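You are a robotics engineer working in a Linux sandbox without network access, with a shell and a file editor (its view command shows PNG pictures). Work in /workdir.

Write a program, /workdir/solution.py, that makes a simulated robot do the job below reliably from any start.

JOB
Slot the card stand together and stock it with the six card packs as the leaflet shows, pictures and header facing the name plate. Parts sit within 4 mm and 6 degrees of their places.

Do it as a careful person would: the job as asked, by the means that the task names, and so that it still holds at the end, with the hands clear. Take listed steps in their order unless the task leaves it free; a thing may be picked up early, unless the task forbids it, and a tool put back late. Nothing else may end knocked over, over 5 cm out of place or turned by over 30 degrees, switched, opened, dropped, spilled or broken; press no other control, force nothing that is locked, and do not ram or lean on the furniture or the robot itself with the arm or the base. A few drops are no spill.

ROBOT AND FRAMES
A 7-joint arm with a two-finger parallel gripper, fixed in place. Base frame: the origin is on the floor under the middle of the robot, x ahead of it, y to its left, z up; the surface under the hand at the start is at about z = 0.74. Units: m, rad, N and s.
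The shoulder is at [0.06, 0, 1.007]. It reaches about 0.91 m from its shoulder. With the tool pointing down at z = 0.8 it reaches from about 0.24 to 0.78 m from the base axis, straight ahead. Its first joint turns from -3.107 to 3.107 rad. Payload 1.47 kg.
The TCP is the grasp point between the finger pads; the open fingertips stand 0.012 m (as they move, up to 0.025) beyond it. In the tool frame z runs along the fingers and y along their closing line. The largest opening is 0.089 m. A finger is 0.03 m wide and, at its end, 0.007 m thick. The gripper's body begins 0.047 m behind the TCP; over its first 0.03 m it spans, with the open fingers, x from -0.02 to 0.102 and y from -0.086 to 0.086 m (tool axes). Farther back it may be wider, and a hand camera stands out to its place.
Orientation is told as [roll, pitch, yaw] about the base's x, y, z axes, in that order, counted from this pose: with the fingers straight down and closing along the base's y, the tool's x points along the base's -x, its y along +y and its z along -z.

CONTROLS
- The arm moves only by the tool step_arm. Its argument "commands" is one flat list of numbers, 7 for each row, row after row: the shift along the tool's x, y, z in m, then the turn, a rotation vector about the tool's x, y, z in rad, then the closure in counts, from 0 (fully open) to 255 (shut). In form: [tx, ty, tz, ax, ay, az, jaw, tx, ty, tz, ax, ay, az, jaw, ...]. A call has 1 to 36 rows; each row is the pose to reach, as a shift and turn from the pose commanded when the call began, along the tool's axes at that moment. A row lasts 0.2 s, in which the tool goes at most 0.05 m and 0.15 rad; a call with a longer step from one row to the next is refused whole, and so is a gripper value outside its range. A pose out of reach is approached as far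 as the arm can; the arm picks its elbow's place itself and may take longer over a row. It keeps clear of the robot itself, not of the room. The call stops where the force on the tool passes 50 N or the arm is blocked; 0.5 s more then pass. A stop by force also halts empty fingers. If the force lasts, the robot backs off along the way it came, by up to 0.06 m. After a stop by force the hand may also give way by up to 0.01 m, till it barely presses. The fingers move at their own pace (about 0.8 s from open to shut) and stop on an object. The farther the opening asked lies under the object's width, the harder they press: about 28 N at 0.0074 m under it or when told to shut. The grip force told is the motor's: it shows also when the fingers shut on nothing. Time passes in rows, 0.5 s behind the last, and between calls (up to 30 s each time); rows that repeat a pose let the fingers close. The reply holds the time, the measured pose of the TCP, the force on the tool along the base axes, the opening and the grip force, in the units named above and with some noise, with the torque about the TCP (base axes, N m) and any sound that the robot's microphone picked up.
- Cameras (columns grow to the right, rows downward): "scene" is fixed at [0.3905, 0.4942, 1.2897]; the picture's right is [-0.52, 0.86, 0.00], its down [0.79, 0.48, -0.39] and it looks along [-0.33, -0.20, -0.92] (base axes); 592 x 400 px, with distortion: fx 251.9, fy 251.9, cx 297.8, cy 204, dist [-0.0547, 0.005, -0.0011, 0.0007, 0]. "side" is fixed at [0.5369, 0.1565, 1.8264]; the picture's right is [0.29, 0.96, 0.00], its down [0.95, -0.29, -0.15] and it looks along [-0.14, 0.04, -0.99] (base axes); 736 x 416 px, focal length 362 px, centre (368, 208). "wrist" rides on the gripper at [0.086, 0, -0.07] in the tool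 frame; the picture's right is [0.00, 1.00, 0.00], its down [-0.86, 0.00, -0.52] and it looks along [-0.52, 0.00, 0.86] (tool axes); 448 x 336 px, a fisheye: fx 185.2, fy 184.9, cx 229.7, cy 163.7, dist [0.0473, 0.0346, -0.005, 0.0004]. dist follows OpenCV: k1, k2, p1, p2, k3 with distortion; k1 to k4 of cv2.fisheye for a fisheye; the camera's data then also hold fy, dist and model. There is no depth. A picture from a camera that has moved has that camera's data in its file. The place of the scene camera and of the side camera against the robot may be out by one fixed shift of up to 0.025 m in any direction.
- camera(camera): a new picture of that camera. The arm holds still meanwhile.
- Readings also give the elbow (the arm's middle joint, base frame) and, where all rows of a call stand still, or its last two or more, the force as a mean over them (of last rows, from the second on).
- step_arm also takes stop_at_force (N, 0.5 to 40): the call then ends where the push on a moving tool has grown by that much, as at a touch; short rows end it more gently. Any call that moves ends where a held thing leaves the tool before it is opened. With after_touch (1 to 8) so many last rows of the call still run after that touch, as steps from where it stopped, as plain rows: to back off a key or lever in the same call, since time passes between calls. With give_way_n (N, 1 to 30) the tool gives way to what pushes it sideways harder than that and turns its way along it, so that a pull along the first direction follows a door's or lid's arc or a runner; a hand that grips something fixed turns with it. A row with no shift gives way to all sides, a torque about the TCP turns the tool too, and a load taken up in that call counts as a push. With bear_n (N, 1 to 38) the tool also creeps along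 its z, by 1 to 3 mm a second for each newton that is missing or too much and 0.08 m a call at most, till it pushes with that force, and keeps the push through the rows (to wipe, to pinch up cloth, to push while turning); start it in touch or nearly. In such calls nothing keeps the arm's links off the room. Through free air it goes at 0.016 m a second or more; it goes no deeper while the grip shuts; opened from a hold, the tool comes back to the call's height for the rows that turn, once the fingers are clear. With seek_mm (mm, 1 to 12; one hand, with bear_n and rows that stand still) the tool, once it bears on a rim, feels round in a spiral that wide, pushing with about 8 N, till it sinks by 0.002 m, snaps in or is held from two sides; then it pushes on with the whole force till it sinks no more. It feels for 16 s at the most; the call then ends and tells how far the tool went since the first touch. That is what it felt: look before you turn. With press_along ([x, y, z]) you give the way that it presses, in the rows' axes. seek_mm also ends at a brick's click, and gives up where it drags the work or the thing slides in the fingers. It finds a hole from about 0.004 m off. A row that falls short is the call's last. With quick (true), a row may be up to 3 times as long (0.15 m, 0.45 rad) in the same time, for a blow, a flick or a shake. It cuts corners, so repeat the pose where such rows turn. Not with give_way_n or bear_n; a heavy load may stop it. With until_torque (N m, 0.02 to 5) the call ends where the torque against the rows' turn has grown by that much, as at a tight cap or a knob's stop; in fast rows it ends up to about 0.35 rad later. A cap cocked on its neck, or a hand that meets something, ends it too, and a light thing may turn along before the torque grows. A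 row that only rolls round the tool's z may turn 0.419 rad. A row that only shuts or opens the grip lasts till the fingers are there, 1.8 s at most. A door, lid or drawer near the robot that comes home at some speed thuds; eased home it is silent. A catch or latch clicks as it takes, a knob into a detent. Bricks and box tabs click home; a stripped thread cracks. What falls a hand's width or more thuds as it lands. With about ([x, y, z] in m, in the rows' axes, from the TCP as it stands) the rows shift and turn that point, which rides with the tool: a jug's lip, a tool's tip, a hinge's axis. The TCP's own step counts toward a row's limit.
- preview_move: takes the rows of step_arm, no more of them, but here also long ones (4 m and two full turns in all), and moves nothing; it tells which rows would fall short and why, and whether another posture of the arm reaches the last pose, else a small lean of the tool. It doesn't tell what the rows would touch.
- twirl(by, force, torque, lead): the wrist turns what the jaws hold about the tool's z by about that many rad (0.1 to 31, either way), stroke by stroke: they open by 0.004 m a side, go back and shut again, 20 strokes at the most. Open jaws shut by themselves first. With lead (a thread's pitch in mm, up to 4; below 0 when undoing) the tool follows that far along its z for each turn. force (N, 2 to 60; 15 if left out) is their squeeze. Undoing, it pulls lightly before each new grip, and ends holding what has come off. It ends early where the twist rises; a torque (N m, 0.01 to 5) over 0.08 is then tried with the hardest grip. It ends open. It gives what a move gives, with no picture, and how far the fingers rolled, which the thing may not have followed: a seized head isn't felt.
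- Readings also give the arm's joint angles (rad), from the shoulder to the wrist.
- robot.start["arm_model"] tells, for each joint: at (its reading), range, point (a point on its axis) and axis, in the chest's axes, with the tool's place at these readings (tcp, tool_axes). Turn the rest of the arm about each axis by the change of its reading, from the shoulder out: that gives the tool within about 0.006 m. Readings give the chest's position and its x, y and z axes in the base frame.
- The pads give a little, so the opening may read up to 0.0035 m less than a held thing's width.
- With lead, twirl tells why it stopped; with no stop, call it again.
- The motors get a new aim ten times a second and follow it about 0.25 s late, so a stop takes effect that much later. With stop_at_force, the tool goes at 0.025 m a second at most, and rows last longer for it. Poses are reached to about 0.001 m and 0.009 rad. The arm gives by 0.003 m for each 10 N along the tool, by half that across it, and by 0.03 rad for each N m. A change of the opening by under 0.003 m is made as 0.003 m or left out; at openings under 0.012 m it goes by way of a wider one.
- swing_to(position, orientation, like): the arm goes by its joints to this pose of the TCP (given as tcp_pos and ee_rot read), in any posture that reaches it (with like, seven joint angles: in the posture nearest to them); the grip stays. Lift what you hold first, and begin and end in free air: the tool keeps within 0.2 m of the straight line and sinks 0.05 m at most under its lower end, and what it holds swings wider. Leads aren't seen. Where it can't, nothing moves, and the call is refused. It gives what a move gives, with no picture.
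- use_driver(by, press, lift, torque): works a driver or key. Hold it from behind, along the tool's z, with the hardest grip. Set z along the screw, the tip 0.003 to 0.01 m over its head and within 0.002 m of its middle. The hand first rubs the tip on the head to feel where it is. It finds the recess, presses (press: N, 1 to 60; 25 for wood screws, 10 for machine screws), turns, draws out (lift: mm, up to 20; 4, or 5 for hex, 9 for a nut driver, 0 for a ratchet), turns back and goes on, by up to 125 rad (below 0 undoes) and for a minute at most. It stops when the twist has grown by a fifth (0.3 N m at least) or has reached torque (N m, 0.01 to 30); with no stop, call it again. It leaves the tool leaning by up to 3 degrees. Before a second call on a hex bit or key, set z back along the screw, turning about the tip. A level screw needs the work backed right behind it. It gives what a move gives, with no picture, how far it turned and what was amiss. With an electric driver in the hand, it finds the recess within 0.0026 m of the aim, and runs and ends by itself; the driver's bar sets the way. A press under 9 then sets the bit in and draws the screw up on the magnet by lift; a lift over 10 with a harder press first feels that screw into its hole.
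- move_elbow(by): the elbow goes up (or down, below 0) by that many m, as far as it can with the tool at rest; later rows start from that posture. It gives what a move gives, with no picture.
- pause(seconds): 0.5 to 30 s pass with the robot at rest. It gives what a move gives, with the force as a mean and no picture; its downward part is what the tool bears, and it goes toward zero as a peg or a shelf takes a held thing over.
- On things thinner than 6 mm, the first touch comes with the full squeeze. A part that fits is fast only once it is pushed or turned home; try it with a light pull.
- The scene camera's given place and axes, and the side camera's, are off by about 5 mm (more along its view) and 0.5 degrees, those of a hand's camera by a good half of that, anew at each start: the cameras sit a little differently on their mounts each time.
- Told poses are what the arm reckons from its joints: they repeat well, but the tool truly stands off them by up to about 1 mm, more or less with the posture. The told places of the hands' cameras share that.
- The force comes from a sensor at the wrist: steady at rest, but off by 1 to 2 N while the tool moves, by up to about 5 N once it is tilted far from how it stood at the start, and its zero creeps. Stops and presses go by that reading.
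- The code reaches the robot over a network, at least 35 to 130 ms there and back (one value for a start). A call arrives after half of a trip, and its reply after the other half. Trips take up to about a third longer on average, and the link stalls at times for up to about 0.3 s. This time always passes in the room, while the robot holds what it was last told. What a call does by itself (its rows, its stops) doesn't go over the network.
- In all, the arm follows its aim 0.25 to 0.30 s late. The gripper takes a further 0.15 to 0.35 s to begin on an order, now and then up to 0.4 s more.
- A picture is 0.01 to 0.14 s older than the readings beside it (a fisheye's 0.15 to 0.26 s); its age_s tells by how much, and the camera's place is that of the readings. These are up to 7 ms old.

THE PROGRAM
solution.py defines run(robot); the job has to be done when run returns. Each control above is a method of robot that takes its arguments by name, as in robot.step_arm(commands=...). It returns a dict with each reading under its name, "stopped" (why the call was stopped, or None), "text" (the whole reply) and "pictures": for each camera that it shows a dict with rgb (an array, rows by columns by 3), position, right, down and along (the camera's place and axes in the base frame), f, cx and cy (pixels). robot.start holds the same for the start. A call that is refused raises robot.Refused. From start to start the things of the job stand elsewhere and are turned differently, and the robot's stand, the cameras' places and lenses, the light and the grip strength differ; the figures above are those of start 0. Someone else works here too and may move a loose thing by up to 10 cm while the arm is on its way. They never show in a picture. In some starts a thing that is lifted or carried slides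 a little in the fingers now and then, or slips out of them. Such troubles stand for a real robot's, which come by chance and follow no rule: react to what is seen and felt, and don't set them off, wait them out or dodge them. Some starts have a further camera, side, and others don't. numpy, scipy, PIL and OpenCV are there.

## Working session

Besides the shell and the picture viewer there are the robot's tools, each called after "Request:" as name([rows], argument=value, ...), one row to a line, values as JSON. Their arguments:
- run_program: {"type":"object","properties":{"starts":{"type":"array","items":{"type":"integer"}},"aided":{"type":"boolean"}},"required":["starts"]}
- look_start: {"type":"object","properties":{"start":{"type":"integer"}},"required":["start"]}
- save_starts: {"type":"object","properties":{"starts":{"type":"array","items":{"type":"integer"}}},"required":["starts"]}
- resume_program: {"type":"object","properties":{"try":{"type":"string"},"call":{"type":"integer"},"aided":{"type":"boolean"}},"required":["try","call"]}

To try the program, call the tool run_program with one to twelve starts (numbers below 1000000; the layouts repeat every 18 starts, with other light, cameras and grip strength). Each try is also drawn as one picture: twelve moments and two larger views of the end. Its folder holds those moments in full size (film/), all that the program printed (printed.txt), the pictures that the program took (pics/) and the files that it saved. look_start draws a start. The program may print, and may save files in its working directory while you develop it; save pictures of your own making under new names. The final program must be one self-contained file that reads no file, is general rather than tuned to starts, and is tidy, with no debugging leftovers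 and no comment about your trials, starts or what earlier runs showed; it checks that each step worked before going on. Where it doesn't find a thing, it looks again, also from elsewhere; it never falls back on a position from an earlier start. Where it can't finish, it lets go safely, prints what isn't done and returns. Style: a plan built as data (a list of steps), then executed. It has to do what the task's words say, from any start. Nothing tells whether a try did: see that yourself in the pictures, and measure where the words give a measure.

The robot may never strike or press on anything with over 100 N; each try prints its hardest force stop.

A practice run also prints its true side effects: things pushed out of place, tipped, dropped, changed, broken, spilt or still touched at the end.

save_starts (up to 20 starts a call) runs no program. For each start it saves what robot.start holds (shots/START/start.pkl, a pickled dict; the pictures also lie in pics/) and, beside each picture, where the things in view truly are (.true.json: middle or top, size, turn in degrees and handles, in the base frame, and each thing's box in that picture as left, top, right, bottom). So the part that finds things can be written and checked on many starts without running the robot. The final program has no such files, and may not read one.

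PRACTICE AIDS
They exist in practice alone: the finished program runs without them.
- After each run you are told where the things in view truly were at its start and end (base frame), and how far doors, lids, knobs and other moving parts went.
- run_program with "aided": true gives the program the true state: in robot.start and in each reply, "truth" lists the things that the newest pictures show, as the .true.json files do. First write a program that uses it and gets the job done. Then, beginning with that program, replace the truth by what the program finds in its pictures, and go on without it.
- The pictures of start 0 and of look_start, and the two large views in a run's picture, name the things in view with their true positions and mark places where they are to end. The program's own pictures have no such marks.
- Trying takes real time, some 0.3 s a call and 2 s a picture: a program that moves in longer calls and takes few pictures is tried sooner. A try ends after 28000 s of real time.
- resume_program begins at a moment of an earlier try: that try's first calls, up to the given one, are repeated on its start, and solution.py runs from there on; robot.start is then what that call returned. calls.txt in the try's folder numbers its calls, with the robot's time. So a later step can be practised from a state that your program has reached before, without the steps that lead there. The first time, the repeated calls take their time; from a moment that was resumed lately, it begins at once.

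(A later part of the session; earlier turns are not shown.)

```bash
cd /workdir; grep -E 'pack|adjust|final' runs/041_start91/detail.txt | grep -v find | cut -c1-135 | tail -75
```

```text
86 t634 take rose pack 0.98/197 d[-0.4 0.4 -0.6 -0.2 -0.0 -0.0] hand[0.5 -0.4 -0.3] 
** t640 #87 TROUBLE the part slipped out of the fingers rose pack z1.038
** lose rose pack
adjust 3 #90 -0.6 0.1 -3.1 -0.0 0.2 -0.1 rack:0.98 low :0.92 tall:0.82 left:0.88 righ:0.88 head:0.77 plin:0.97 stra:0.94 stra:0.95 sunf
adjust 3 #90 -0.6 0.1 -3.1 -0.0 0.2 -0.1 rack:0.98 low :0.92 tall:0.76 left:0.92 righ:0.88 head:0.78 plin:0.97 stra:0.94 stra:0.95 sunf
move rose pack final w76 lean 0>0
90 t666 take rose pack 0.99/179 d[-0.5 -0.2 0.0 -0.1 -0.1 0.1] hand[0.3 -0.4 0.5] 
** read turned rose pack
** move rose pack aside w20 lean 35>55
91 t697 take rose pack 0.97/101 d[-0.0 -0.3 -0.9 -0.1 0.1 0.0] hand[-2.2 -1.2 1.6] 
92 t702 take rose pack 0.96/133 d[0.7 0.4 0.5 -0.2 0.3 0.4] hand[-2.4 -1.2 1.8] 
93 t711 measure_load rose pack 0.98/132 d[-0.0 0.0 -0.0 -0.0 0.1 -0.0] hand[0.9 -1.0 2.4] 
94 t718 put rose pack 0.97/103 d[-0.2 -0.7 -0.1 -0.1 0.1 -0.4] hand[1.2 -0.8 2.0] 
move rose pack final w76 lean 0>0
95 t727 take rose pack 0.99/180 d[0.1 0.6 0.1 -0.2 -0.1 0.3] hand[-0.8 -0.0 1.1] 
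96 t732 take rose pack 0.99/199 d[-0.3 -0.1 -0.3 -0.4 0.0 0.0] hand[-0.6 0.1 0.4] 
97 t741 measure_load rose pack 0.91/200 d[-0.1 -0.1 -0.0 -0.1 0.1 -0.0] hand[-1.4 0.0 0.8] shelf:0.42
98 t744 measure_load rose pack 0.93/200 d[0.0 -0.0 -0.0 -0.1 -0.0 0.0] hand[-1.1 -0.4 1.3] 
99 t753 put rose pack 0.97/134 d[-0.2 -1.1 -2.5 -0.2 -0.1 -0.3] hand[-0.9 -0.5 1.0] 
move sunflower pack final w76 lean 0>0
100 t765 take sunflower pack 0.98/189 d[0.1 0.0 -0.1 0.2 -0.0 -0.4] hand[-0.4 -0.1 1.3] 
101 t770 take sunflower pack 0.97/200 d[-0.4 0.8 -0.5 -0.2 0.0 -0.0] hand[-0.2 0.1 1.6] tall rail:0.15
102 t785 measure_load sunflower pack 0.99/200 d[0.0 0.2 -0.3 -0.4 -0.1 0.0] hand[-0.7 -0.9 0.6] 
103 t789 measure_load sunflower pack 0.99/200 d[0.0 0.0 -0.0 -0.1 -0.0 0.0] hand[-1.3 -0.1 1.1] 
104 t798 put sunflower pack 0.93/135 d[-0.6 -0.8 -2.8 0.2 -0.0 -0.2] hand[-0.4 -0.3 1.0] 
move sunflower pack final w76 lean 0>0
105 t804 take sunflower pack 0.99/144 d[0.2 0.5 0.1 0.2 0.0 -0.0] hand[-0.8 -0.2 0.8] 
106 t808 take sunflower pack 0.96/198 d[-0.3 0.7 -1.0 -0.5 -0.1 0.0] hand[-0.4 0.1 0.4] 
107 t819 measure_load sunflower pack 0.94/198 d[-0.0 0.1 -2.9 -0.1 -0.1 -0.0] hand[-0.7 -0.3 1.3] shelf:0.42
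108 t822 measure_load sunflower pack 0.99/198 d[-0.0 0.1 -0.1 -0.1 0.1 -0.0] hand[-0.1 -0.1 0.8] shelf:0.38
109 t831 put sunflower pack 0.88/132 d[-0.0 0.1 -3.0 -0.2 -0.1 -0.4] hand[-0.5 -0.6 1.5] shelf:0.45
move strawberry pack final w76 lean 0>0
110 t840 take strawberry pack 0.98/189 d[-0.3 -0.2 0.1 -0.3 -0.1 0.2] hand[-0.2 0.6 1.1] 
111 t844 take strawberry pack 0.98/198 d[-0.3 0.9 -1.1 -0.2 -0.1 0.1] hand[-0.4 0.4 0.2] 
112 t858 measure_load strawberry pack 0.94/198 d[0.0 0.5 -0.5 -0.4 -0.1 0.1] hand[-0.5 -0.4 1.4] shelf:0.30
113 t861 measure_load strawberry pack 0.93/198 d[0.0 0.2 -0.4 -0.1 -0.1 -0.0] hand[-0.6 -0.0 0.6] 
114 t870 put strawberry pack 0.88/134 d[0.9 -1.7 -2.8 0.2 -0.2 0.1] hand[-0.5 -0.4 1.4] 
move strawberry pack final w76 lean 0>0
115 t882 take strawberry pack 0.98/186 d[-1.6 0.7 0.1 -0.2 -0.1 0.0] hand[-0.9 1.1 1.3] 
116 t887 take strawberry pack 0.89/198 d[-0.4 1.3 -1.8 -0.6 -0.0 -0.2] hand[-0.6 0.9 2.9] 
** t893 #117 TROUBLE the part slipped out of the fingers strawberry pack z1.069
** lose strawberry pack
adjust 3 #120 -0.6 0.1 -3.1 -0.0 0.2 -0.1 rack:0.98 low :0.48 tall:0.43 left:0.87 righ:0.64 head:0.94 plin:0.82 stra:0.94 sunf:0.96 sun
adjust 3 #120 -0.6 0.1 -3.1 -0.0 0.2 -0.1 rack:0.98 low :0.41 tall:0.38 left:0.84 righ:0.62 head:0.96 plin:0.81 stra:0.93 sunf:0.95 sun
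move strawberry pack final w76 lean 0>0
120 t927 take strawberry pack 0.97/185 d[0.1 0.0 -0.1 -0.0 -0.0 -0.1] hand[-0.5 -0.1 1.4] 
** read turned strawberry pack
** move strawberry pack aside w20 lean 55>35
121 t974 take strawberry pack 0.98/103 d[0.0 0.4 0.7 -0.1 0.0 0.0] hand[-0.0 0.2 1.5] 
122 t979 take strawberry pack 0.91/115 d[2.7 0.3 0.0 -0.1 0.1 -0.2] hand[-0.1 -0.1 2.0] 
123 t993 measure_load strawberry pack 0.93/115 d[-0.1 0.0 0.2 0.0 0.0 -0.0] hand[0.7 -1.1 0.2] 
124 t1000 put strawberry pack 0.98/103 d[-0.5 0.2 -0.1 0.0 -0.0 0.2] hand[-0.8 -0.6 1.2] 
move strawberry pack final w76 lean 15>15
125 t1006 take strawberry pack 0.99/209 d[0.9 0.0 0.1 -0.1 -0.0 0.2] hand[-0.0 -0.1 0.8] 
126 t1011 take strawberry pack 0.99/214 d[-0.3 1.4 -0.7 -0.4 -0.1 -0.0] hand[-0.5 -0.5 0.2] 
127 t1022 measure_load strawberry pack 0.96/214 d[-0.1 0.4 -0.4 -0.4 -0.0 0.0] hand[-0.9 -0.0 1.4] 
128 t1025 measure_load strawberry pack 0.98/214 d[0.0 0.2 -0.2 -0.1 -0.1 -0.0] hand[-0.9 0.0 1.7] shelf:0.37
129 t1033 put strawberry pack 0.94/137 d[0.1 -1.5 -3.0 1.1 -0.0 0.2] hand[-0.7 -0.2 1.4] 
adjust 3 #133 -0.6 0.1 -3.1 -0.0 0.2 -0.1 rack:0.99 low :0.78 tall:0.85 left:0.79 righ:0.70 head:0.92 plin:0.89 stra:0.95 sunf:0.98 sun
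adjust 3 #133 -0.6 0.1 -3.1 -0.0 0.2 -0.1 rack:0.99 low :0.78 tall:0.87 left:0.84 righ:0.75 head:0.91 plin:0.91 stra:0.98 sunf:0.98 sun
final left side [ 0.3  0.   1.3  0.3 -0.1 -0. ]
final right side [-0.7 -0.1  0.9 -0.2 -0.2 -0. ]
final low rail [   0.2    1.     0.1   -0.3    0.3 -179.8]
final tall rail [ -0.2   0.4   0.2  -0.3   0.5 180. ]
final tall rail [   0.2    0.7   -0.3   -0.5   -1.  -179.9]
final header [ 0.5  0.3  0.8 -0.   0.2  0.8]
final shelf [-0.3  0.8  0.3  0.  -0.2  0. ]
final shelf [ 0.2  1.1  0.4 -0.  -0.6 -0.3]
final shelf [ 0.1  0.8  0.1 -0.   0.   0.1]
final rose pack [-1.2 -0.8  0.6  0.4  0.2  0.4]
final rose pack [ 1.4 -1.1  0.3  0.1 -0.   0.1]
final sunflower pack [-1.7 -1.6  0.4  0.   0.2  0.4]
final sunflower pack [ 1.8 -0.5  0.3 -0.1  0.1  0.2]
final strawberry pack [-0.1 -2.2  0.3  0.6  0.3  0.6]
final strawberry pack [ 2.  -1.8 -0.   1.4  0.   0.2]
```

```bash
cd /workdir && ls src && cat build.sh && wc -l src/*.py
```

```text
a_geometry.py
b_parts.py
c_camera.py
d_finder.py
e_room.py
f_grips.py
g_arm.py
h_plan.py
i_eyes.py
j_worker.py
z_collect.py
z_dev.py
z_drop.py
z_drop2.py
z_drop3.py
z_resume.py
z_slide.py
z_x.py
#!/bin/bash
cd /workdir; cat src/[a-y]_*.py > solution.py; for f in "$@"; do cat src/$f >> solution.py; done; python3 -c "import ast;ast.parse(open('solution.py').read())"
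   173 src/a_geometry.py
   146 src/b_parts.py
   218 src/c_camera.py
   406 src/d_finder.py
   159 src/e_room.py
   236 src/f_grips.py
   108 src/g_arm.py
    21 src/h_plan.py
   246 src/i_eyes.py
   350 src/j_worker.py
    43 src/z_collect.py
    83 src/z_dev.py
    24 src/z_drop.py
    24 src/z_drop2.py
    23 src/z_drop3.py
    15 src/z_resume.py
    18 src/z_slide.py
    11 src/z_x.py
  2304 total
```

```bash
cd /workdir && ./build.sh && wc solution.py && awk 'length>120' solution.py | wc -l && sed -n 1,540p solution.py
```

```text
  2063  13204 105514 solution.py
0
"""Slots the card stand together and stocks it with the six card packs.

The hand's camera finds every part by fitting its known shape to the pictures. PLAN lists the steps in the leaflet's
order. For each one a Worker picks a grip and a free way, measures the part in the fingers against the stand, lowers it
by feel and checks where it ended. After any trouble it looks again and plans anew from what it sees.
"""
import contextlib
import functools
import itertools
from collections import namedtuple

import cv2
import numpy as np
from scipy.ndimage import distance_transform_edt
from scipy.spatial.transform import Rotation

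MM = 0.001
DEG = np.pi / 180
X, Y, Z = np.eye(3)


class Trouble(Exception):
    """Something did not go as it should."""


# Pictures that make no sense can also upset the arithmetic.
TROUBLES = Trouble, ArithmeticError, LookupError, ValueError


# ---------------------------------------------------------------- poses

def frame(rotation=np.eye(3), position=(0, 0, 0)):
    pose = np.eye(4)
    pose[:3, :3], pose[:3, 3] = rotation, position
    return pose


def shift(x=0.0, y=0.0, z=0.0):
    return frame(position=(x, y, z))


def turn(axis, angle):
    return frame(Rotation.from_rotvec(np.multiply(axis, angle)).as_matrix())


def flat(x, y, z, yaw):
    return shift(x, y, z) @ turn(Z, yaw)


def twist(step):
    return frame(Rotation.from_rotvec(step[3:]).as_matrix(), step[:3])


def untwist(pose):
    return np.r_[pose[:3, 3], Rotation.from_matrix(pose[:3, :3]).as_rotvec()]


def inverse(pose):
    return frame(pose[:3, :3].T, -pose[:3, :3].T @ pose[:3, 3])


def apply(pose, points):
    return np.asarray(points) @ pose[:3, :3].T + pose[:3, 3]


def dot(a, b):
    return np.einsum("...j,...j", a, b)


def unit(vectors):
    return vectors / (np.linalg.norm(vectors, axis=-1, keepdims=True) + 1e-12)


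def yaw_of(pose):
    return np.arctan2(pose[1, 0], pose[0, 0])


def lean_of(tools):
    return np.arccos(np.clip(-tools[..., 2, 2], -1, 1))


def wrap(angle):
    return (angle + np.pi) % (2 * np.pi) - np.pi


def apart(a, b):
    """Distance and angle between two poses."""
    step = untwist(inverse(a) @ b)
    return np.linalg.norm(step[:3]), np.linalg.norm(step[3:])


# ---------------------------------------------------------------- shapes

EDGE_SPACING = 1.25 * MM


def box(x, y, z):
    """A box from its spans in mm, as its middle and half size in m."""
    spans = np.array([x, y, z], float) * MM
    return np.array([spans.mean(1), np.ptp(spans, axis=1) / 2])


def within(boxes, points):
    return (np.abs(points[:, None] - boxes[:, 0]) < boxes[:, 1]).all(2).any(1)


def lowest(pose, boxes):
    return (apply(pose, boxes[:, 0])[:, 2] - boxes[:, 1] @ np.abs(pose[2, :3])).min()


def oblong(u, v):
    return [(u[0], v[0]), (u[1], v[0]), (u[1], v[1]), (u[0], v[1])]


def prism(outline, axis, span, only=None):
    """Edges of an anticlockwise outline (mm) drawn out along an axis.

    An edge is its two ends and, for each of its faces, the normal and the way across.
    """
    w, u, v = np.roll(np.eye(3), -axis, axis=0)
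    ring = [(a * u + b * v) * MM for a, b in outline]
    low, high = (w * s * MM for s in span)
    edges = []
    for k, here in enumerate(ring):
        before, after = ring[k - 1], ring[(k + 1) % len(ring)]
        out, last = unit(np.cross(after - here, w)), unit(np.cross(here - before, w))
        depth = -out * min(np.ptp(np.array(ring) @ out), 0.03)
        edges.append((here + high, after + high, w, depth, out, low - high))
        edges.append((here + low, after + low, -w, depth, out, high - low))
        if np.cross(last, out) @ w > 0.5:
            edges.append((here + low, here + high, last, before - here, out, after - here))
    return [e for e in edges if only is None or only((e[0] + e[1]) / 2 / MM)]


def mark(outline, axis, level, facing):
    """Edges of an outline drawn on a face."""
    edges = prism(outline, axis, (level, level))
    normal = np.eye(3)[axis] * facing
    return [(a, b, normal, across, normal, -unit(across)) for a, b, n, across, _, _ in edges if n[axis] > 0.5]


class Shape:
    """A thing's edges, as points to look for in pictures, and the boxes that it fills."""

    def __init__(self, edges, boxes):
        self.boxes = np.array(boxes)
        rows, order = [], []
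        for a, b, *faces in edges:
            half = max(0, int((np.linalg.norm(b - a) / 2 - 1.2 * MM) / EDGE_SPACING))
            ticks, tangent = range(-half, half + 1), unit(b - a)
            order += ticks
            rows += [[(a + b) / 2 + tangent * k * EDGE_SPACING, tangent, *faces] for k in ticks]
        rows = np.array(rows).reshape(-1, 6, 3)
        self.points, self.tangents, self.order = rows[:, 0], rows[:, 1], np.array(order, int)
        self.normals, self.across = rows[:, [2, 4]], rows[:, [3, 5]]


class Body:
    """A thing with a pose, which may ride on another."""

    def __init__(self, name, shape, pose, parent=None):
        self.name, self.shape, self.local, self.parent = name, shape, pose, parent

    @property
    def pose(self):
        return self.local if self.parent is None else self.parent.pose @ self.local

    def put(self, pose, parent=None):
        self.parent = parent
        self.local = pose if parent is None else inverse(parent.pose) @ pose

    def chain(self):
        return [self] + (self.parent.chain() if self.parent else [])

# ---------------------------------------------------------------- the robot

SHOULDER = np.array([0.06, 0.0, 1.007])
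DOWN = frame(np.diag([-1.0, 1.0, -1.0]))
CAMERA = shift(0.0863, 0, -0.0687) @ turn(Y, -31.18 * DEG) @ turn(Z, 90 * DEG)
FULL_OPENING = 0.0889


def fingertip(width):
    """How far the fingertips stand beyond the TCP at an opening."""
    return np.sqrt(0.055 ** 2 - (width / 2 - 0.009) ** 2) - 0.0299


@functools.lru_cache(maxsize=64)
def hand_boxes(width):
    """The hand in the tool frame: each finger from its pad up, then body and wrist, and last the camera."""
    half, tip = width / 2 / MM, fingertip(width) / MM
    boxes = []
    for side in (1, -1):
        for wide, y, z in ((15.5, (0, 7), (39, 0)), (9, (7, 13.5), (39, 9.5)), (15.5, (0, 18), (52, 38)),
                           (13, (0, 35), (72, 51))):
            boxes.append(box((-wide, wide), (side * (half + y[0]), side * (half + y[1])), (tip - z[0], tip - z[1])))
        boxes.append(box((-8, 8), (side * 30, side * (52 + 0.78 * half)), (-85, -33 - 0.3 * half)))
    return np.array(boxes + [box((-27, 27), (-52, 52), (-90, -45)), box((-36, 36), (-52, 52), (-150, -90)),
                             box((-58, -30), (-22, 22), (-123, -81)), box((-52, 52), (-52, 52), (-290, -150)),
                             box((70, 113), (-14, 14), (-102, -62)), box((30, 80), (-7, 7), (-135, -88))])


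def reach_left(tool):
    """How much farther the arm could stretch at this pose."""
    axis = tool[..., :3, 2]
    wrist = tool[..., :3, 3] - 0.247 * axis - SHOULDER
    return 0.6488 - np.hypot((wrist * axis).sum(-1), np.linalg.norm(np.cross(wrist, axis), axis=-1) - 0.076)


WRIST_BOXES = np.array([box((-62, 125), (-70, 70), (-60, 55))])
FOREARM_BOXES = np.array([box((-330, 0), (-65, 65), (-62, 62))])
UPPER_ARM, FOREARM = 0.2977, 0.3512


def arm_links(tool):
    """Pose and boxes of the wrist and of the forearm, with the elbow up."""
    axis = tool[:3, 2]
    top = tool[:3, 3] - 0.247 * axis - SHOULDER
    outward = top
    for _ in range(3):
        across = unit(outward - axis * (outward @ axis))
        wrist = top - 0.076 * across
        span, sideways = np.linalg.norm(wrist), unit(np.cross(Z, wrist))
        bend = np.arccos(min(1, (FOREARM ** 2 + span ** 2 - UPPER_ARM ** 2) / (2 * FOREARM * span)))
        forearm, outward = (unit(wrist) * np.cos(a) + np.cross(sideways, unit(wrist)) * np.sin(a)
                            for a in (bend, bend + 0.22))
    return [(frame(np.array([across, np.cross(axis, across), axis]).T, SHOULDER + wrist), WRIST_BOXES),
            (frame(np.array([forearm, sideways, np.cross(forearm, sideways)]).T, SHOULDER + wrist), FOREARM_BOXES)]


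# ---------------------------------------------------------------- the kit (mm)

TABLE, MAT = 0.740, 0.746
PLY = (-2.5, 2.5)
SLOT_ROWS = (-52.5, -17.5, 17.5, 52.5)
STEP_TOPS = (42, 76, 110, 144)


def notch(middle, mouth, floor):
    """A slot with a chamfered mouth, as it is met going anticlockwise round a panel."""
    way = np.sign(floor - mouth)
    half = [(4.7, mouth), (3.2, mouth + 3 * way), (3.2, floor)]
    return [(middle - way * w, v) for w, v in half] + [(middle + way * w, v) for w, v in half[::-1]]


def side_shape(inward):
    outline = [(-65, 11.5), (-55, 11.5), (-55, 0), (55, 0), (55, 11.5), (65, 11.5)]
    boxes, edges = [box(PLY, (-55, 55), (0, 12))], []
    for row, top in zip(SLOT_ROWS[::-1], STEP_TOPS[::-1]):
        outline += [(min(row + 13.1, 65), top), *notch(row, top, top - 16), (max(row - 12.4, -65), top)]
        boxes.append(box(PLY, (row - 12.4, 65), (max(top - 34, 11.5), top)))
        if top > STEP_TOPS[0]:
            boxes.append(box(PLY, (row - 17, row), (top - 34, top - 17)))
            ledge = sorted((2.5 * inward, 9.5 * inward)), (row - 28.5, row - 6.5), (top - 64, top - 59)
            boxes.append(box(*ledge))
            edges += prism(oblong(*ledge[:2]), 2, ledge[2], lambda at: abs(at[0]) > 4 and at[2] > top - 60)
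    return Shape(edges + prism(outline, 0, PLY), boxes)


def panel_shape(height, depth, arch=0):
    top = [(80 * np.cos(a), height + arch * np.sin(a)) for a in np.linspace(0, np.pi, 15)] if arch else []
    outline = [(-98, 0), *notch(-85, 0, depth), *notch(85, 0, depth), (98, 0), (98, height), *top, (-98, height)]
    boxes = [box((-98, 98), PLY, (0, height))]
    boxes += [box((-x, x), PLY, (height, z - 0.3)) for x, z in top[1:7]]
    return Shape(prism([(z, x) for x, z in outline[::-1]], 1, PLY), boxes)


def block_shape(*blocks, marks=(), only=None):
    edges = [edge for x, y, z in blocks for edge in prism(oblong(x, y), 2, z, only)]
    return Shape(edges + list(marks), [box(*block) for block in blocks])


PLINTH = block_shape(((-105, 105), (-75, 75), (-18, 0)), only=lambda at: at[2] > -5 and at[1] > -70,
                     marks=[edge for x in (-85, 85) for edge in mark(oblong((x - 3.2, x + 3.2), (-56, 56)), 2, 0, 1)])
LEFT_SIDE, RIGHT_SIDE = side_shape(1), side_shape(-1)
LOW_RAIL, TALL_RAIL, HEADER = panel_shape(38, 12.5), panel_shape(72, 46.5), panel_shape(100, 46.5, arch=25)
SHELF = block_shape(((-81, 81), (-14.4, 14.4), (0, 4)), ((-2, 2), (-14.4, 14.4), (4, 53)))
PACK = block_shape(((-38, 38), (-10, 10), (-38, 38)), marks=mark(oblong((-30.5, 30.5), (-30.5, 30.5)), 1, -10, -1))
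FRONT = PACK.normals[..., 1] < -0.5
PACK.across[FRONT] = 7.5 * MM * unit(PACK.across[FRONT])
RACK = block_shape(((-60, 60), (-14, 264), (0, 18)), only=lambda at: at[2] > 10)
LEAFLET = block_shape(((-211, 211), (0, 303), (-4, 0)))

SHAPES = {"left side": LEFT_SIDE, "right side": RIGHT_SIDE, "low rail": LOW_RAIL, "tall rail": TALL_RAIL,
          "header": HEADER, "shelf": SHELF, "rose pack": PACK, "sunflower pack": PACK, "strawberry pack": PACK}

FIXTURES = PLINTH, RACK
PLYWOOD = LEFT_SIDE, RIGHT_SIDE, LOW_RAIL, TALL_RAIL, SHELF
QUARTERS = [turn(Y, k * 90 * DEG) for k in range(4)]
HALF_TURN = turn(Z, np.pi)
FLIPS = np.eye(4), HALF_TURN

# How a thing may be found on a level face.
LIES = {shape: [np.eye(4), *(turn(axis, angle * DEG) for axis in axes for angle in (-90, 90))] for shape, axes in (
    (PLINTH, ()), (RACK, ()), (PACK, [X]), (SHELF, [X]), (LOW_RAIL, [X]), (TALL_RAIL, [X]), (HEADER, [X]),
    (LEFT_SIDE, [Y]), (RIGHT_SIDE, [Y]))}

# How a part may be set down on the mat, best first.
RESTS = {shape: LIES[shape][1:] for shape in (LEFT_SIDE, RIGHT_SIDE, LOW_RAIL, TALL_RAIL, HEADER)}
RESTS.update({SHELF: LIES[SHELF], PACK: LIES[PACK] + QUARTERS[1:]})
RESTS = {shape: [shift(*-apply(lie, shape.points.mean(0))[:2], -lowest(lie, shape.boxes)) @ lie for lie in lies]
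         for shape, lies in RESTS.items()}

# How a panel can stand in a slot of the rack.
STANCES = {shape: [np.eye(4), *(shift(z=0.098) @ QUARTERS[k] @ shift(z=-height / 2) for k in (1, 3))]
           for shape, height in ((LOW_RAIL, 0.038), (TALL_RAIL, 0.072), (HEADER, 0.1))}
STANCES.update({shape: [turn(Z, -90 * DEG), turn(Z, -90 * DEG) @ shift(z=0.065) @ turn(X, -90 * DEG) @ shift(z=-0.072)]
                for shape in (LEFT_SIDE, RIGHT_SIDE)})

# The panels as they are packed, in the frame of the rack, whose origin lies on the mat under the first slot.
RACK_SLOTS = [(name, flat(0, y * MM, 0.006, yaw * DEG)) for name, y, yaw in (
    ("low rail", 0, 0), ("tall rail", 45, 0), ("tall rail", 90, 0),
    ("left side", 140, -90), ("right side", 195, -90), ("header", 250, 0))]

# The bench, in a frame on the middle of the mat: mat, table and the bounds of the working space.
BENCH = block_shape(((-389, 389), (-284, 284), (-6, 0)), ((-670, 620), (-300, 590), (-50, -6)),
                    ((650, 700), (-900, 900), (0, 900)), only=lambda at: at[2] > -1 and at[0] < 400)
MAT_SIZE = 2 * BENCH.boxes[0, 1, :2]
LEAFLET_PLACE = shift(0, 0.0843, 0.0036) @ turn(X, 60 * DEG)

# ---------------------------------------------------------------- pictures

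LENS_CIRCLE = 222
EDGE_NOISE = 0.8
PROFILE_STEP = 0.25


class Picture:
    """A picture in linear light, with its lens, the hand that took it and the camera's mount on that hand."""

    def __init__(self, data, mount, width):
        self.rgb = data["rgb"].astype(np.float32) ** 2 / 255
        axes = np.array([data["right"], data["down"], data["along"]]).T
        told = frame(Rotation.from_matrix(axes).as_matrix(), data["position"])
        self.hand, self.mount, self.width = Body("hand", None, told @ inverse(CAMERA)), mount, width
        self.focal = np.array([data["f"], data.get("fy", data["f"])])
        self.centre = np.array([data["cx"], data["cy"]])
        self.dist = data["dist"]
        spots = self.grid()[60:280:7, 70:380:7].reshape(-1, 2)
        self.grain = np.percentile(edge_profiles(self, spots, np.tile((0.6, 0.8), (len(spots), 1)), PROFILE_STEP), 45)

    @property
    def pose(self):
        return self.hand.pose @ self.mount.local

    def bend(self, angle):
        k, a2 = self.dist, angle * angle
        return angle * (1 + a2 * (k[0] + a2 * (k[1] + a2 * (k[2] + a2 * k[3]))))

    def pixels(self, local):
        """Pixels of points given in the camera's frame."""
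        off = np.hypot(local[..., 0], local[..., 1]) + 1e-12
        return local[..., :2] * (self.bend(np.arctan2(off, local[..., 2])) / off)[..., None] * self.focal + self.centre

    def project(self, points):
        return self.pixels(apply(inverse(self.pose), points))

    def grid(self):
        return np.stack(np.indices(self.rgb.shape[:2])[::-1], axis=-1)

    def rays(self):
        """The direction of each pixel, in the base frame."""
        plane, angles = (self.grid() - self.centre) / self.focal, np.linspace(0, 1.5, 200)
        angle = np.interp(np.linalg.norm(plane, axis=-1, keepdims=True), self.bend(angles), angles)
        return np.dstack([unit(plane) * np.sin(angle), np.cos(angle)]) @ self.pose[:3, :3].T

    def inside(self, pixels, margin=3):
        framed = (pixels > margin) & (pixels < np.array(self.rgb.shape[1::-1]) - 1 - margin)
        return framed.all(-1) & (np.linalg.norm(pixels - self.centre, axis=-1) < LENS_CIRCLE - margin)


def sample(image, pixels, method=cv2.INTER_LINEAR):
    grid = pixels.astype(np.float32).reshape(-1, pixels.shape[-2], 2)
    values = cv2.remap(image, grid, None, method)
    return values.reshape(pixels.shape[:-1] + image.shape[2:])


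def hidden(eye, points, pose, boxes, grow=0.0):
    """Which points lie behind one of the boxes, seen from the eye."""
    back = inverse(pose)
    start = apply(back, points)
    way = apply(back, eye) - start
    way = np.where(np.abs(way) < 1e-9, 1e-9, way)[:, None]
    middle = (boxes[:, 0] - start[:, None]) / way
    half = (boxes[:, 1] + grow) / np.abs(way)
    return (np.maximum((middle - half).max(-1), 0) < np.minimum((middle + half).min(-1), 1)).any(-1)


def in_view(picture, points, things):
    """Which points neither the hand nor one of these things hides."""
    eye, shows = picture.pose[:3, 3], np.ones(len(points), bool)
    points = points + 0.004 * unit(eye - points)
    blockers = [(body.pose, body.shape.boxes, MM) for body in things if body.shape is not BENCH]
    for pose, boxes, grow in [(picture.hand.pose, hand_boxes(picture.width)[:-2], 2 * MM), *blockers]:
        if shows.any():
            shows[shows] = ~hidden(eye, points[shows], pose, boxes, grow)
    return shows


def give(x=0.0, y=0.0, z=0.0, roll=0.0, pitch=0.0, yaw=0.0):
    """How far a pose may be off, along and about its own axes, in mm and degrees."""
    return np.r_[np.array([x, y, z]) * MM, np.array([roll, pitch, yaw]) * DEG] + 1e-7


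def clear_edges(picture, body, things):
    """The edge points of a body that the picture shows well: their numbers, pixels and normals."""
    shape, pose, eye = body.shape, body.pose, picture.pose[:3, 3]
    to_camera = inverse(picture.pose) @ pose
    pixels = picture.pixels(apply(to_camera, shape.points))
    along = picture.pixels(apply(to_camera, shape.points + EDGE_SPACING * shape.tangents)) - pixels
    stride = np.ceil(2.2 / np.linalg.norm(along, axis=1).clip(1e-3)).astype(int)
    index = np.flatnonzero(picture.inside(pixels, 6) & (stride < 12) & (shape.order % stride == 0))
    points, normals = shape.points[index], unit(along)[:, ::-1] * (1, -1)
    facing = np.einsum("nkj,nj->nk", shape.normals[index], apply(inverse(pose), eye) - points) > 0
    spread = picture.pixels(apply(to_camera, points[:, None] + shape.across[index])) - pixels[index, None]
    spread = np.abs(np.einsum("nkj,nj->nk", spread, normals[index])) * facing
    index = index[(spread >= 2.4).any(1) & ~((spread > 0.35) & (spread < 2.4)).any(1)]
    raised = apply(pose, shape.points + 0.3 * MM * shape.normals.sum(1))
    index = index[~hidden(eye, raised[index], pose, shape.boxes)]
    index = index[in_view(picture, raised[index], [other for other in things if other is not body])]
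    return index, pixels[index], normals[index]


def edge_profiles(picture, pixels, normals, reach):
    """How strong a colour step there is at each offset from the pixels, along their normals."""
    count = int(reach / PROFILE_STEP) + 3
    lines = pixels[:, None] + PROFILE_STEP * np.arange(-count, count + 1)[:, None] * normals[:, None]
    sideways = (normals[:, ::-1] * (1, -1))[:, None]
    colours = sum(sample(picture.rgb, lines + k * sideways, cv2.INTER_CUBIC) for k in (-1, 0, 1)) / 3
    slope = colours[:, 6:] - colours[:, :-6]
    grey = slope.mean(-1, keepdims=True)
    level = 1.6 * cv2.blur(colours.mean(-1), (21, 1))[:, 3:-3].clip(0) + 4
    return np.sqrt(grey[..., 0] ** 2 + 1.5 * ((slope - grey) ** 2).sum(-1)) / level


def nearest_edges(profiles):
    """The likeliest edge in each profile: its offset and its strength."""
    left, middle, right = profiles[:, :-2], profiles[:, 1:-1], profiles[:, 2:]
    at = PROFILE_STEP * (np.arange(middle.shape[1]) - middle.shape[1] // 2)
    rank = np.sqrt(middle) * np.exp(-(at / at[-1]) ** 2) * ((middle >= left) & (middle > right))
    rows, best = np.arange(len(profiles)), rank.argmax(1)
    left, middle, right = left[rows, best], middle[rows, best], right[rows, best]
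    fine = 0.5 * (left - right) / np.minimum(left - 2 * middle + right, -1e-6)
    return at[best] + PROFILE_STEP * fine.clip(-0.8, 0.8), middle * (rank[rows, best] > 0)


def edge_slopes(picture, body, index, normals, movers):
    """The pixels of edge points, and how far each goes along its normal with each shift and turn of each mover."""
    back = inverse(picture.pose)
    local = apply(back @ body.pose, body.shape.points[index])
    pixels = picture.pixels(local)
    slope = ((picture.pixels(local[:, None] + 1e-5 * np.eye(3)) - pixels[:, None]) * normals[:, None]).sum(-1) / 1e-5
    rows = np.zeros((len(index), len(movers), 6))
    links = [(link, back @ link.pose, 1) for link in body.chain()]
    for link, pose, sign in [*links, (picture.hand, back @ picture.hand.pose, -1), (picture.mount, np.eye(4), -1)]:
        if link in movers:
            both = np.hstack([slope @ pose[:3, :3], np.cross(local - pose[:3, 3], slope) @ pose[:3, :3]])
            rows[:, movers.index(link)] += sign * both
    return pixels, rows


def best_move(profiles, offsets, slopes):
    """The move, in units of its give, that brings the most points onto edges; found by narrowing samples."""
    random = np.random.default_rng(0)
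    spread = np.percentile(np.linalg.norm(slopes, axis=1), 80)
    tries, size = np.vstack([np.zeros(6), 1.2 * random.normal(size=(900, 6))]), 1.0
    while True:
        blur = int(0.3 * size * spread / PROFILE_STEP)
        table = cv2.dilate(profiles / (profiles + 0.1), np.ones((1, 2 * blur + 1)))
        at = ((offsets + tries @ slopes.T) / PROFILE_STEP + table.shape[1] / 2).astype(int).clip(0, table.shape[1] - 1)
        best = tries[np.argsort(0.15 * (tries ** 2).sum(1) - table[np.arange(len(table)), at].sum(1))[:20]]
        if size * spread < 0.7:
            return best[0]
        size *= 0.4
        tries = np.vstack([best, np.repeat(best, 20, axis=0) + size * random.normal(size=(400, 6))])


def fit(pictures, bodies, things, free):
    """Moves what is free, each within its give, till the bodies' edges lie on the edges in the pictures.

    Gives, for each body, how many edge points were found and how many should show, for the edges along each axis.
    """
    movers, sigma = list(free), np.array(list(free.values()))
    total = np.zeros_like(sigma)

    def visible():
        sights = [(picture, body, *clear_edges(picture, body, things)) for picture in pictures for body in bodies]
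        return [sight for sight in sights if len(sight[2])]

    def advance(step):
        total[:] += step
        for mover, part in zip(movers, step * sigma):
            mover.local = mover.local @ twist(part)

    sights = visible()
    if sights and movers:
        slopes = sigma * np.vstack([edge_slopes(p, body, index, normals, movers)[1]
                                    for p, body, index, _, normals in sights])
        spread = np.linalg.norm(slopes, axis=2)
        reach = min(3 * np.percentile(np.linalg.norm(spread, axis=1), 99) + 2, 40)
        profiles = np.vstack([edge_profiles(p, pixels, normals, reach) for p, _, _, pixels, normals in sights])
        step = np.zeros_like(sigma)
        for k in np.flatnonzero(spread.max(0) > 1):
            mine = spread[:, k] > 1e-3
            step[k] = best_move(profiles[mine], np.einsum("nmj,mj->n", slopes[mine], step), slopes[mine, k])
        advance(step)
    for reach in (3, 2, 1.75)[:3 if movers else 1]:
        matches, found = [], {body: np.zeros((2, 3)) for body in bodies}
        for picture, body, index, pixels, normals in visible():
            offset, strength = nearest_edges(edge_profiles(picture, pixels, normals, reach))
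            weight = np.clip((strength - 1.2 * picture.grain) / 0.1, 0, 1)
            hits = (strength > 2.5 * picture.grain) & (np.abs(offset) < 1)
            axes = np.abs(body.shape.tangents[index]).argmax(1)
            found[body] += np.bincount(axes, hits, 3), np.bincount(axes, None, 3)
            matches.append((picture, body, index, pixels + offset[:, None] * normals, normals, weight))
        for scale in np.geomspace(reach / 2, reach / 4.5, 3 if movers else 0):
            matrix, vector = np.eye(total.size), -total.ravel()
            for picture, body, index, target, normals, weight in matches:
                pixels, rows = edge_slopes(picture, body, index, normals, movers)
                rows, miss = (rows * sigma).reshape(len(index), -1), ((target - pixels) * normals).sum(1)
                trust = weight / (1 + (miss / scale) ** 2) ** 2 / EDGE_NOISE ** 2
                matrix += rows.T @ (rows * trust[:, None])
                vector += rows.T @ (trust * miss)
            advance(np.linalg.solve(matrix, vector).reshape(total.shape))
    return found


def share(found, doubt=2):
    """What part of a thing's edges was found, with some more points counted as not found."""
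    hits, count = found.sum(1)
    return hits / (count + doubt)


def amiss(found, least):
    """Whether too few edges were found, in all or along one axis, for a thing to be where it was looked for."""
    hits, count = found
    return hits.sum() + 5 < least * count.sum() or (hits + 3 < 0.75 * least * count).any()


# ---------------------------------------------------------------- finding things
```

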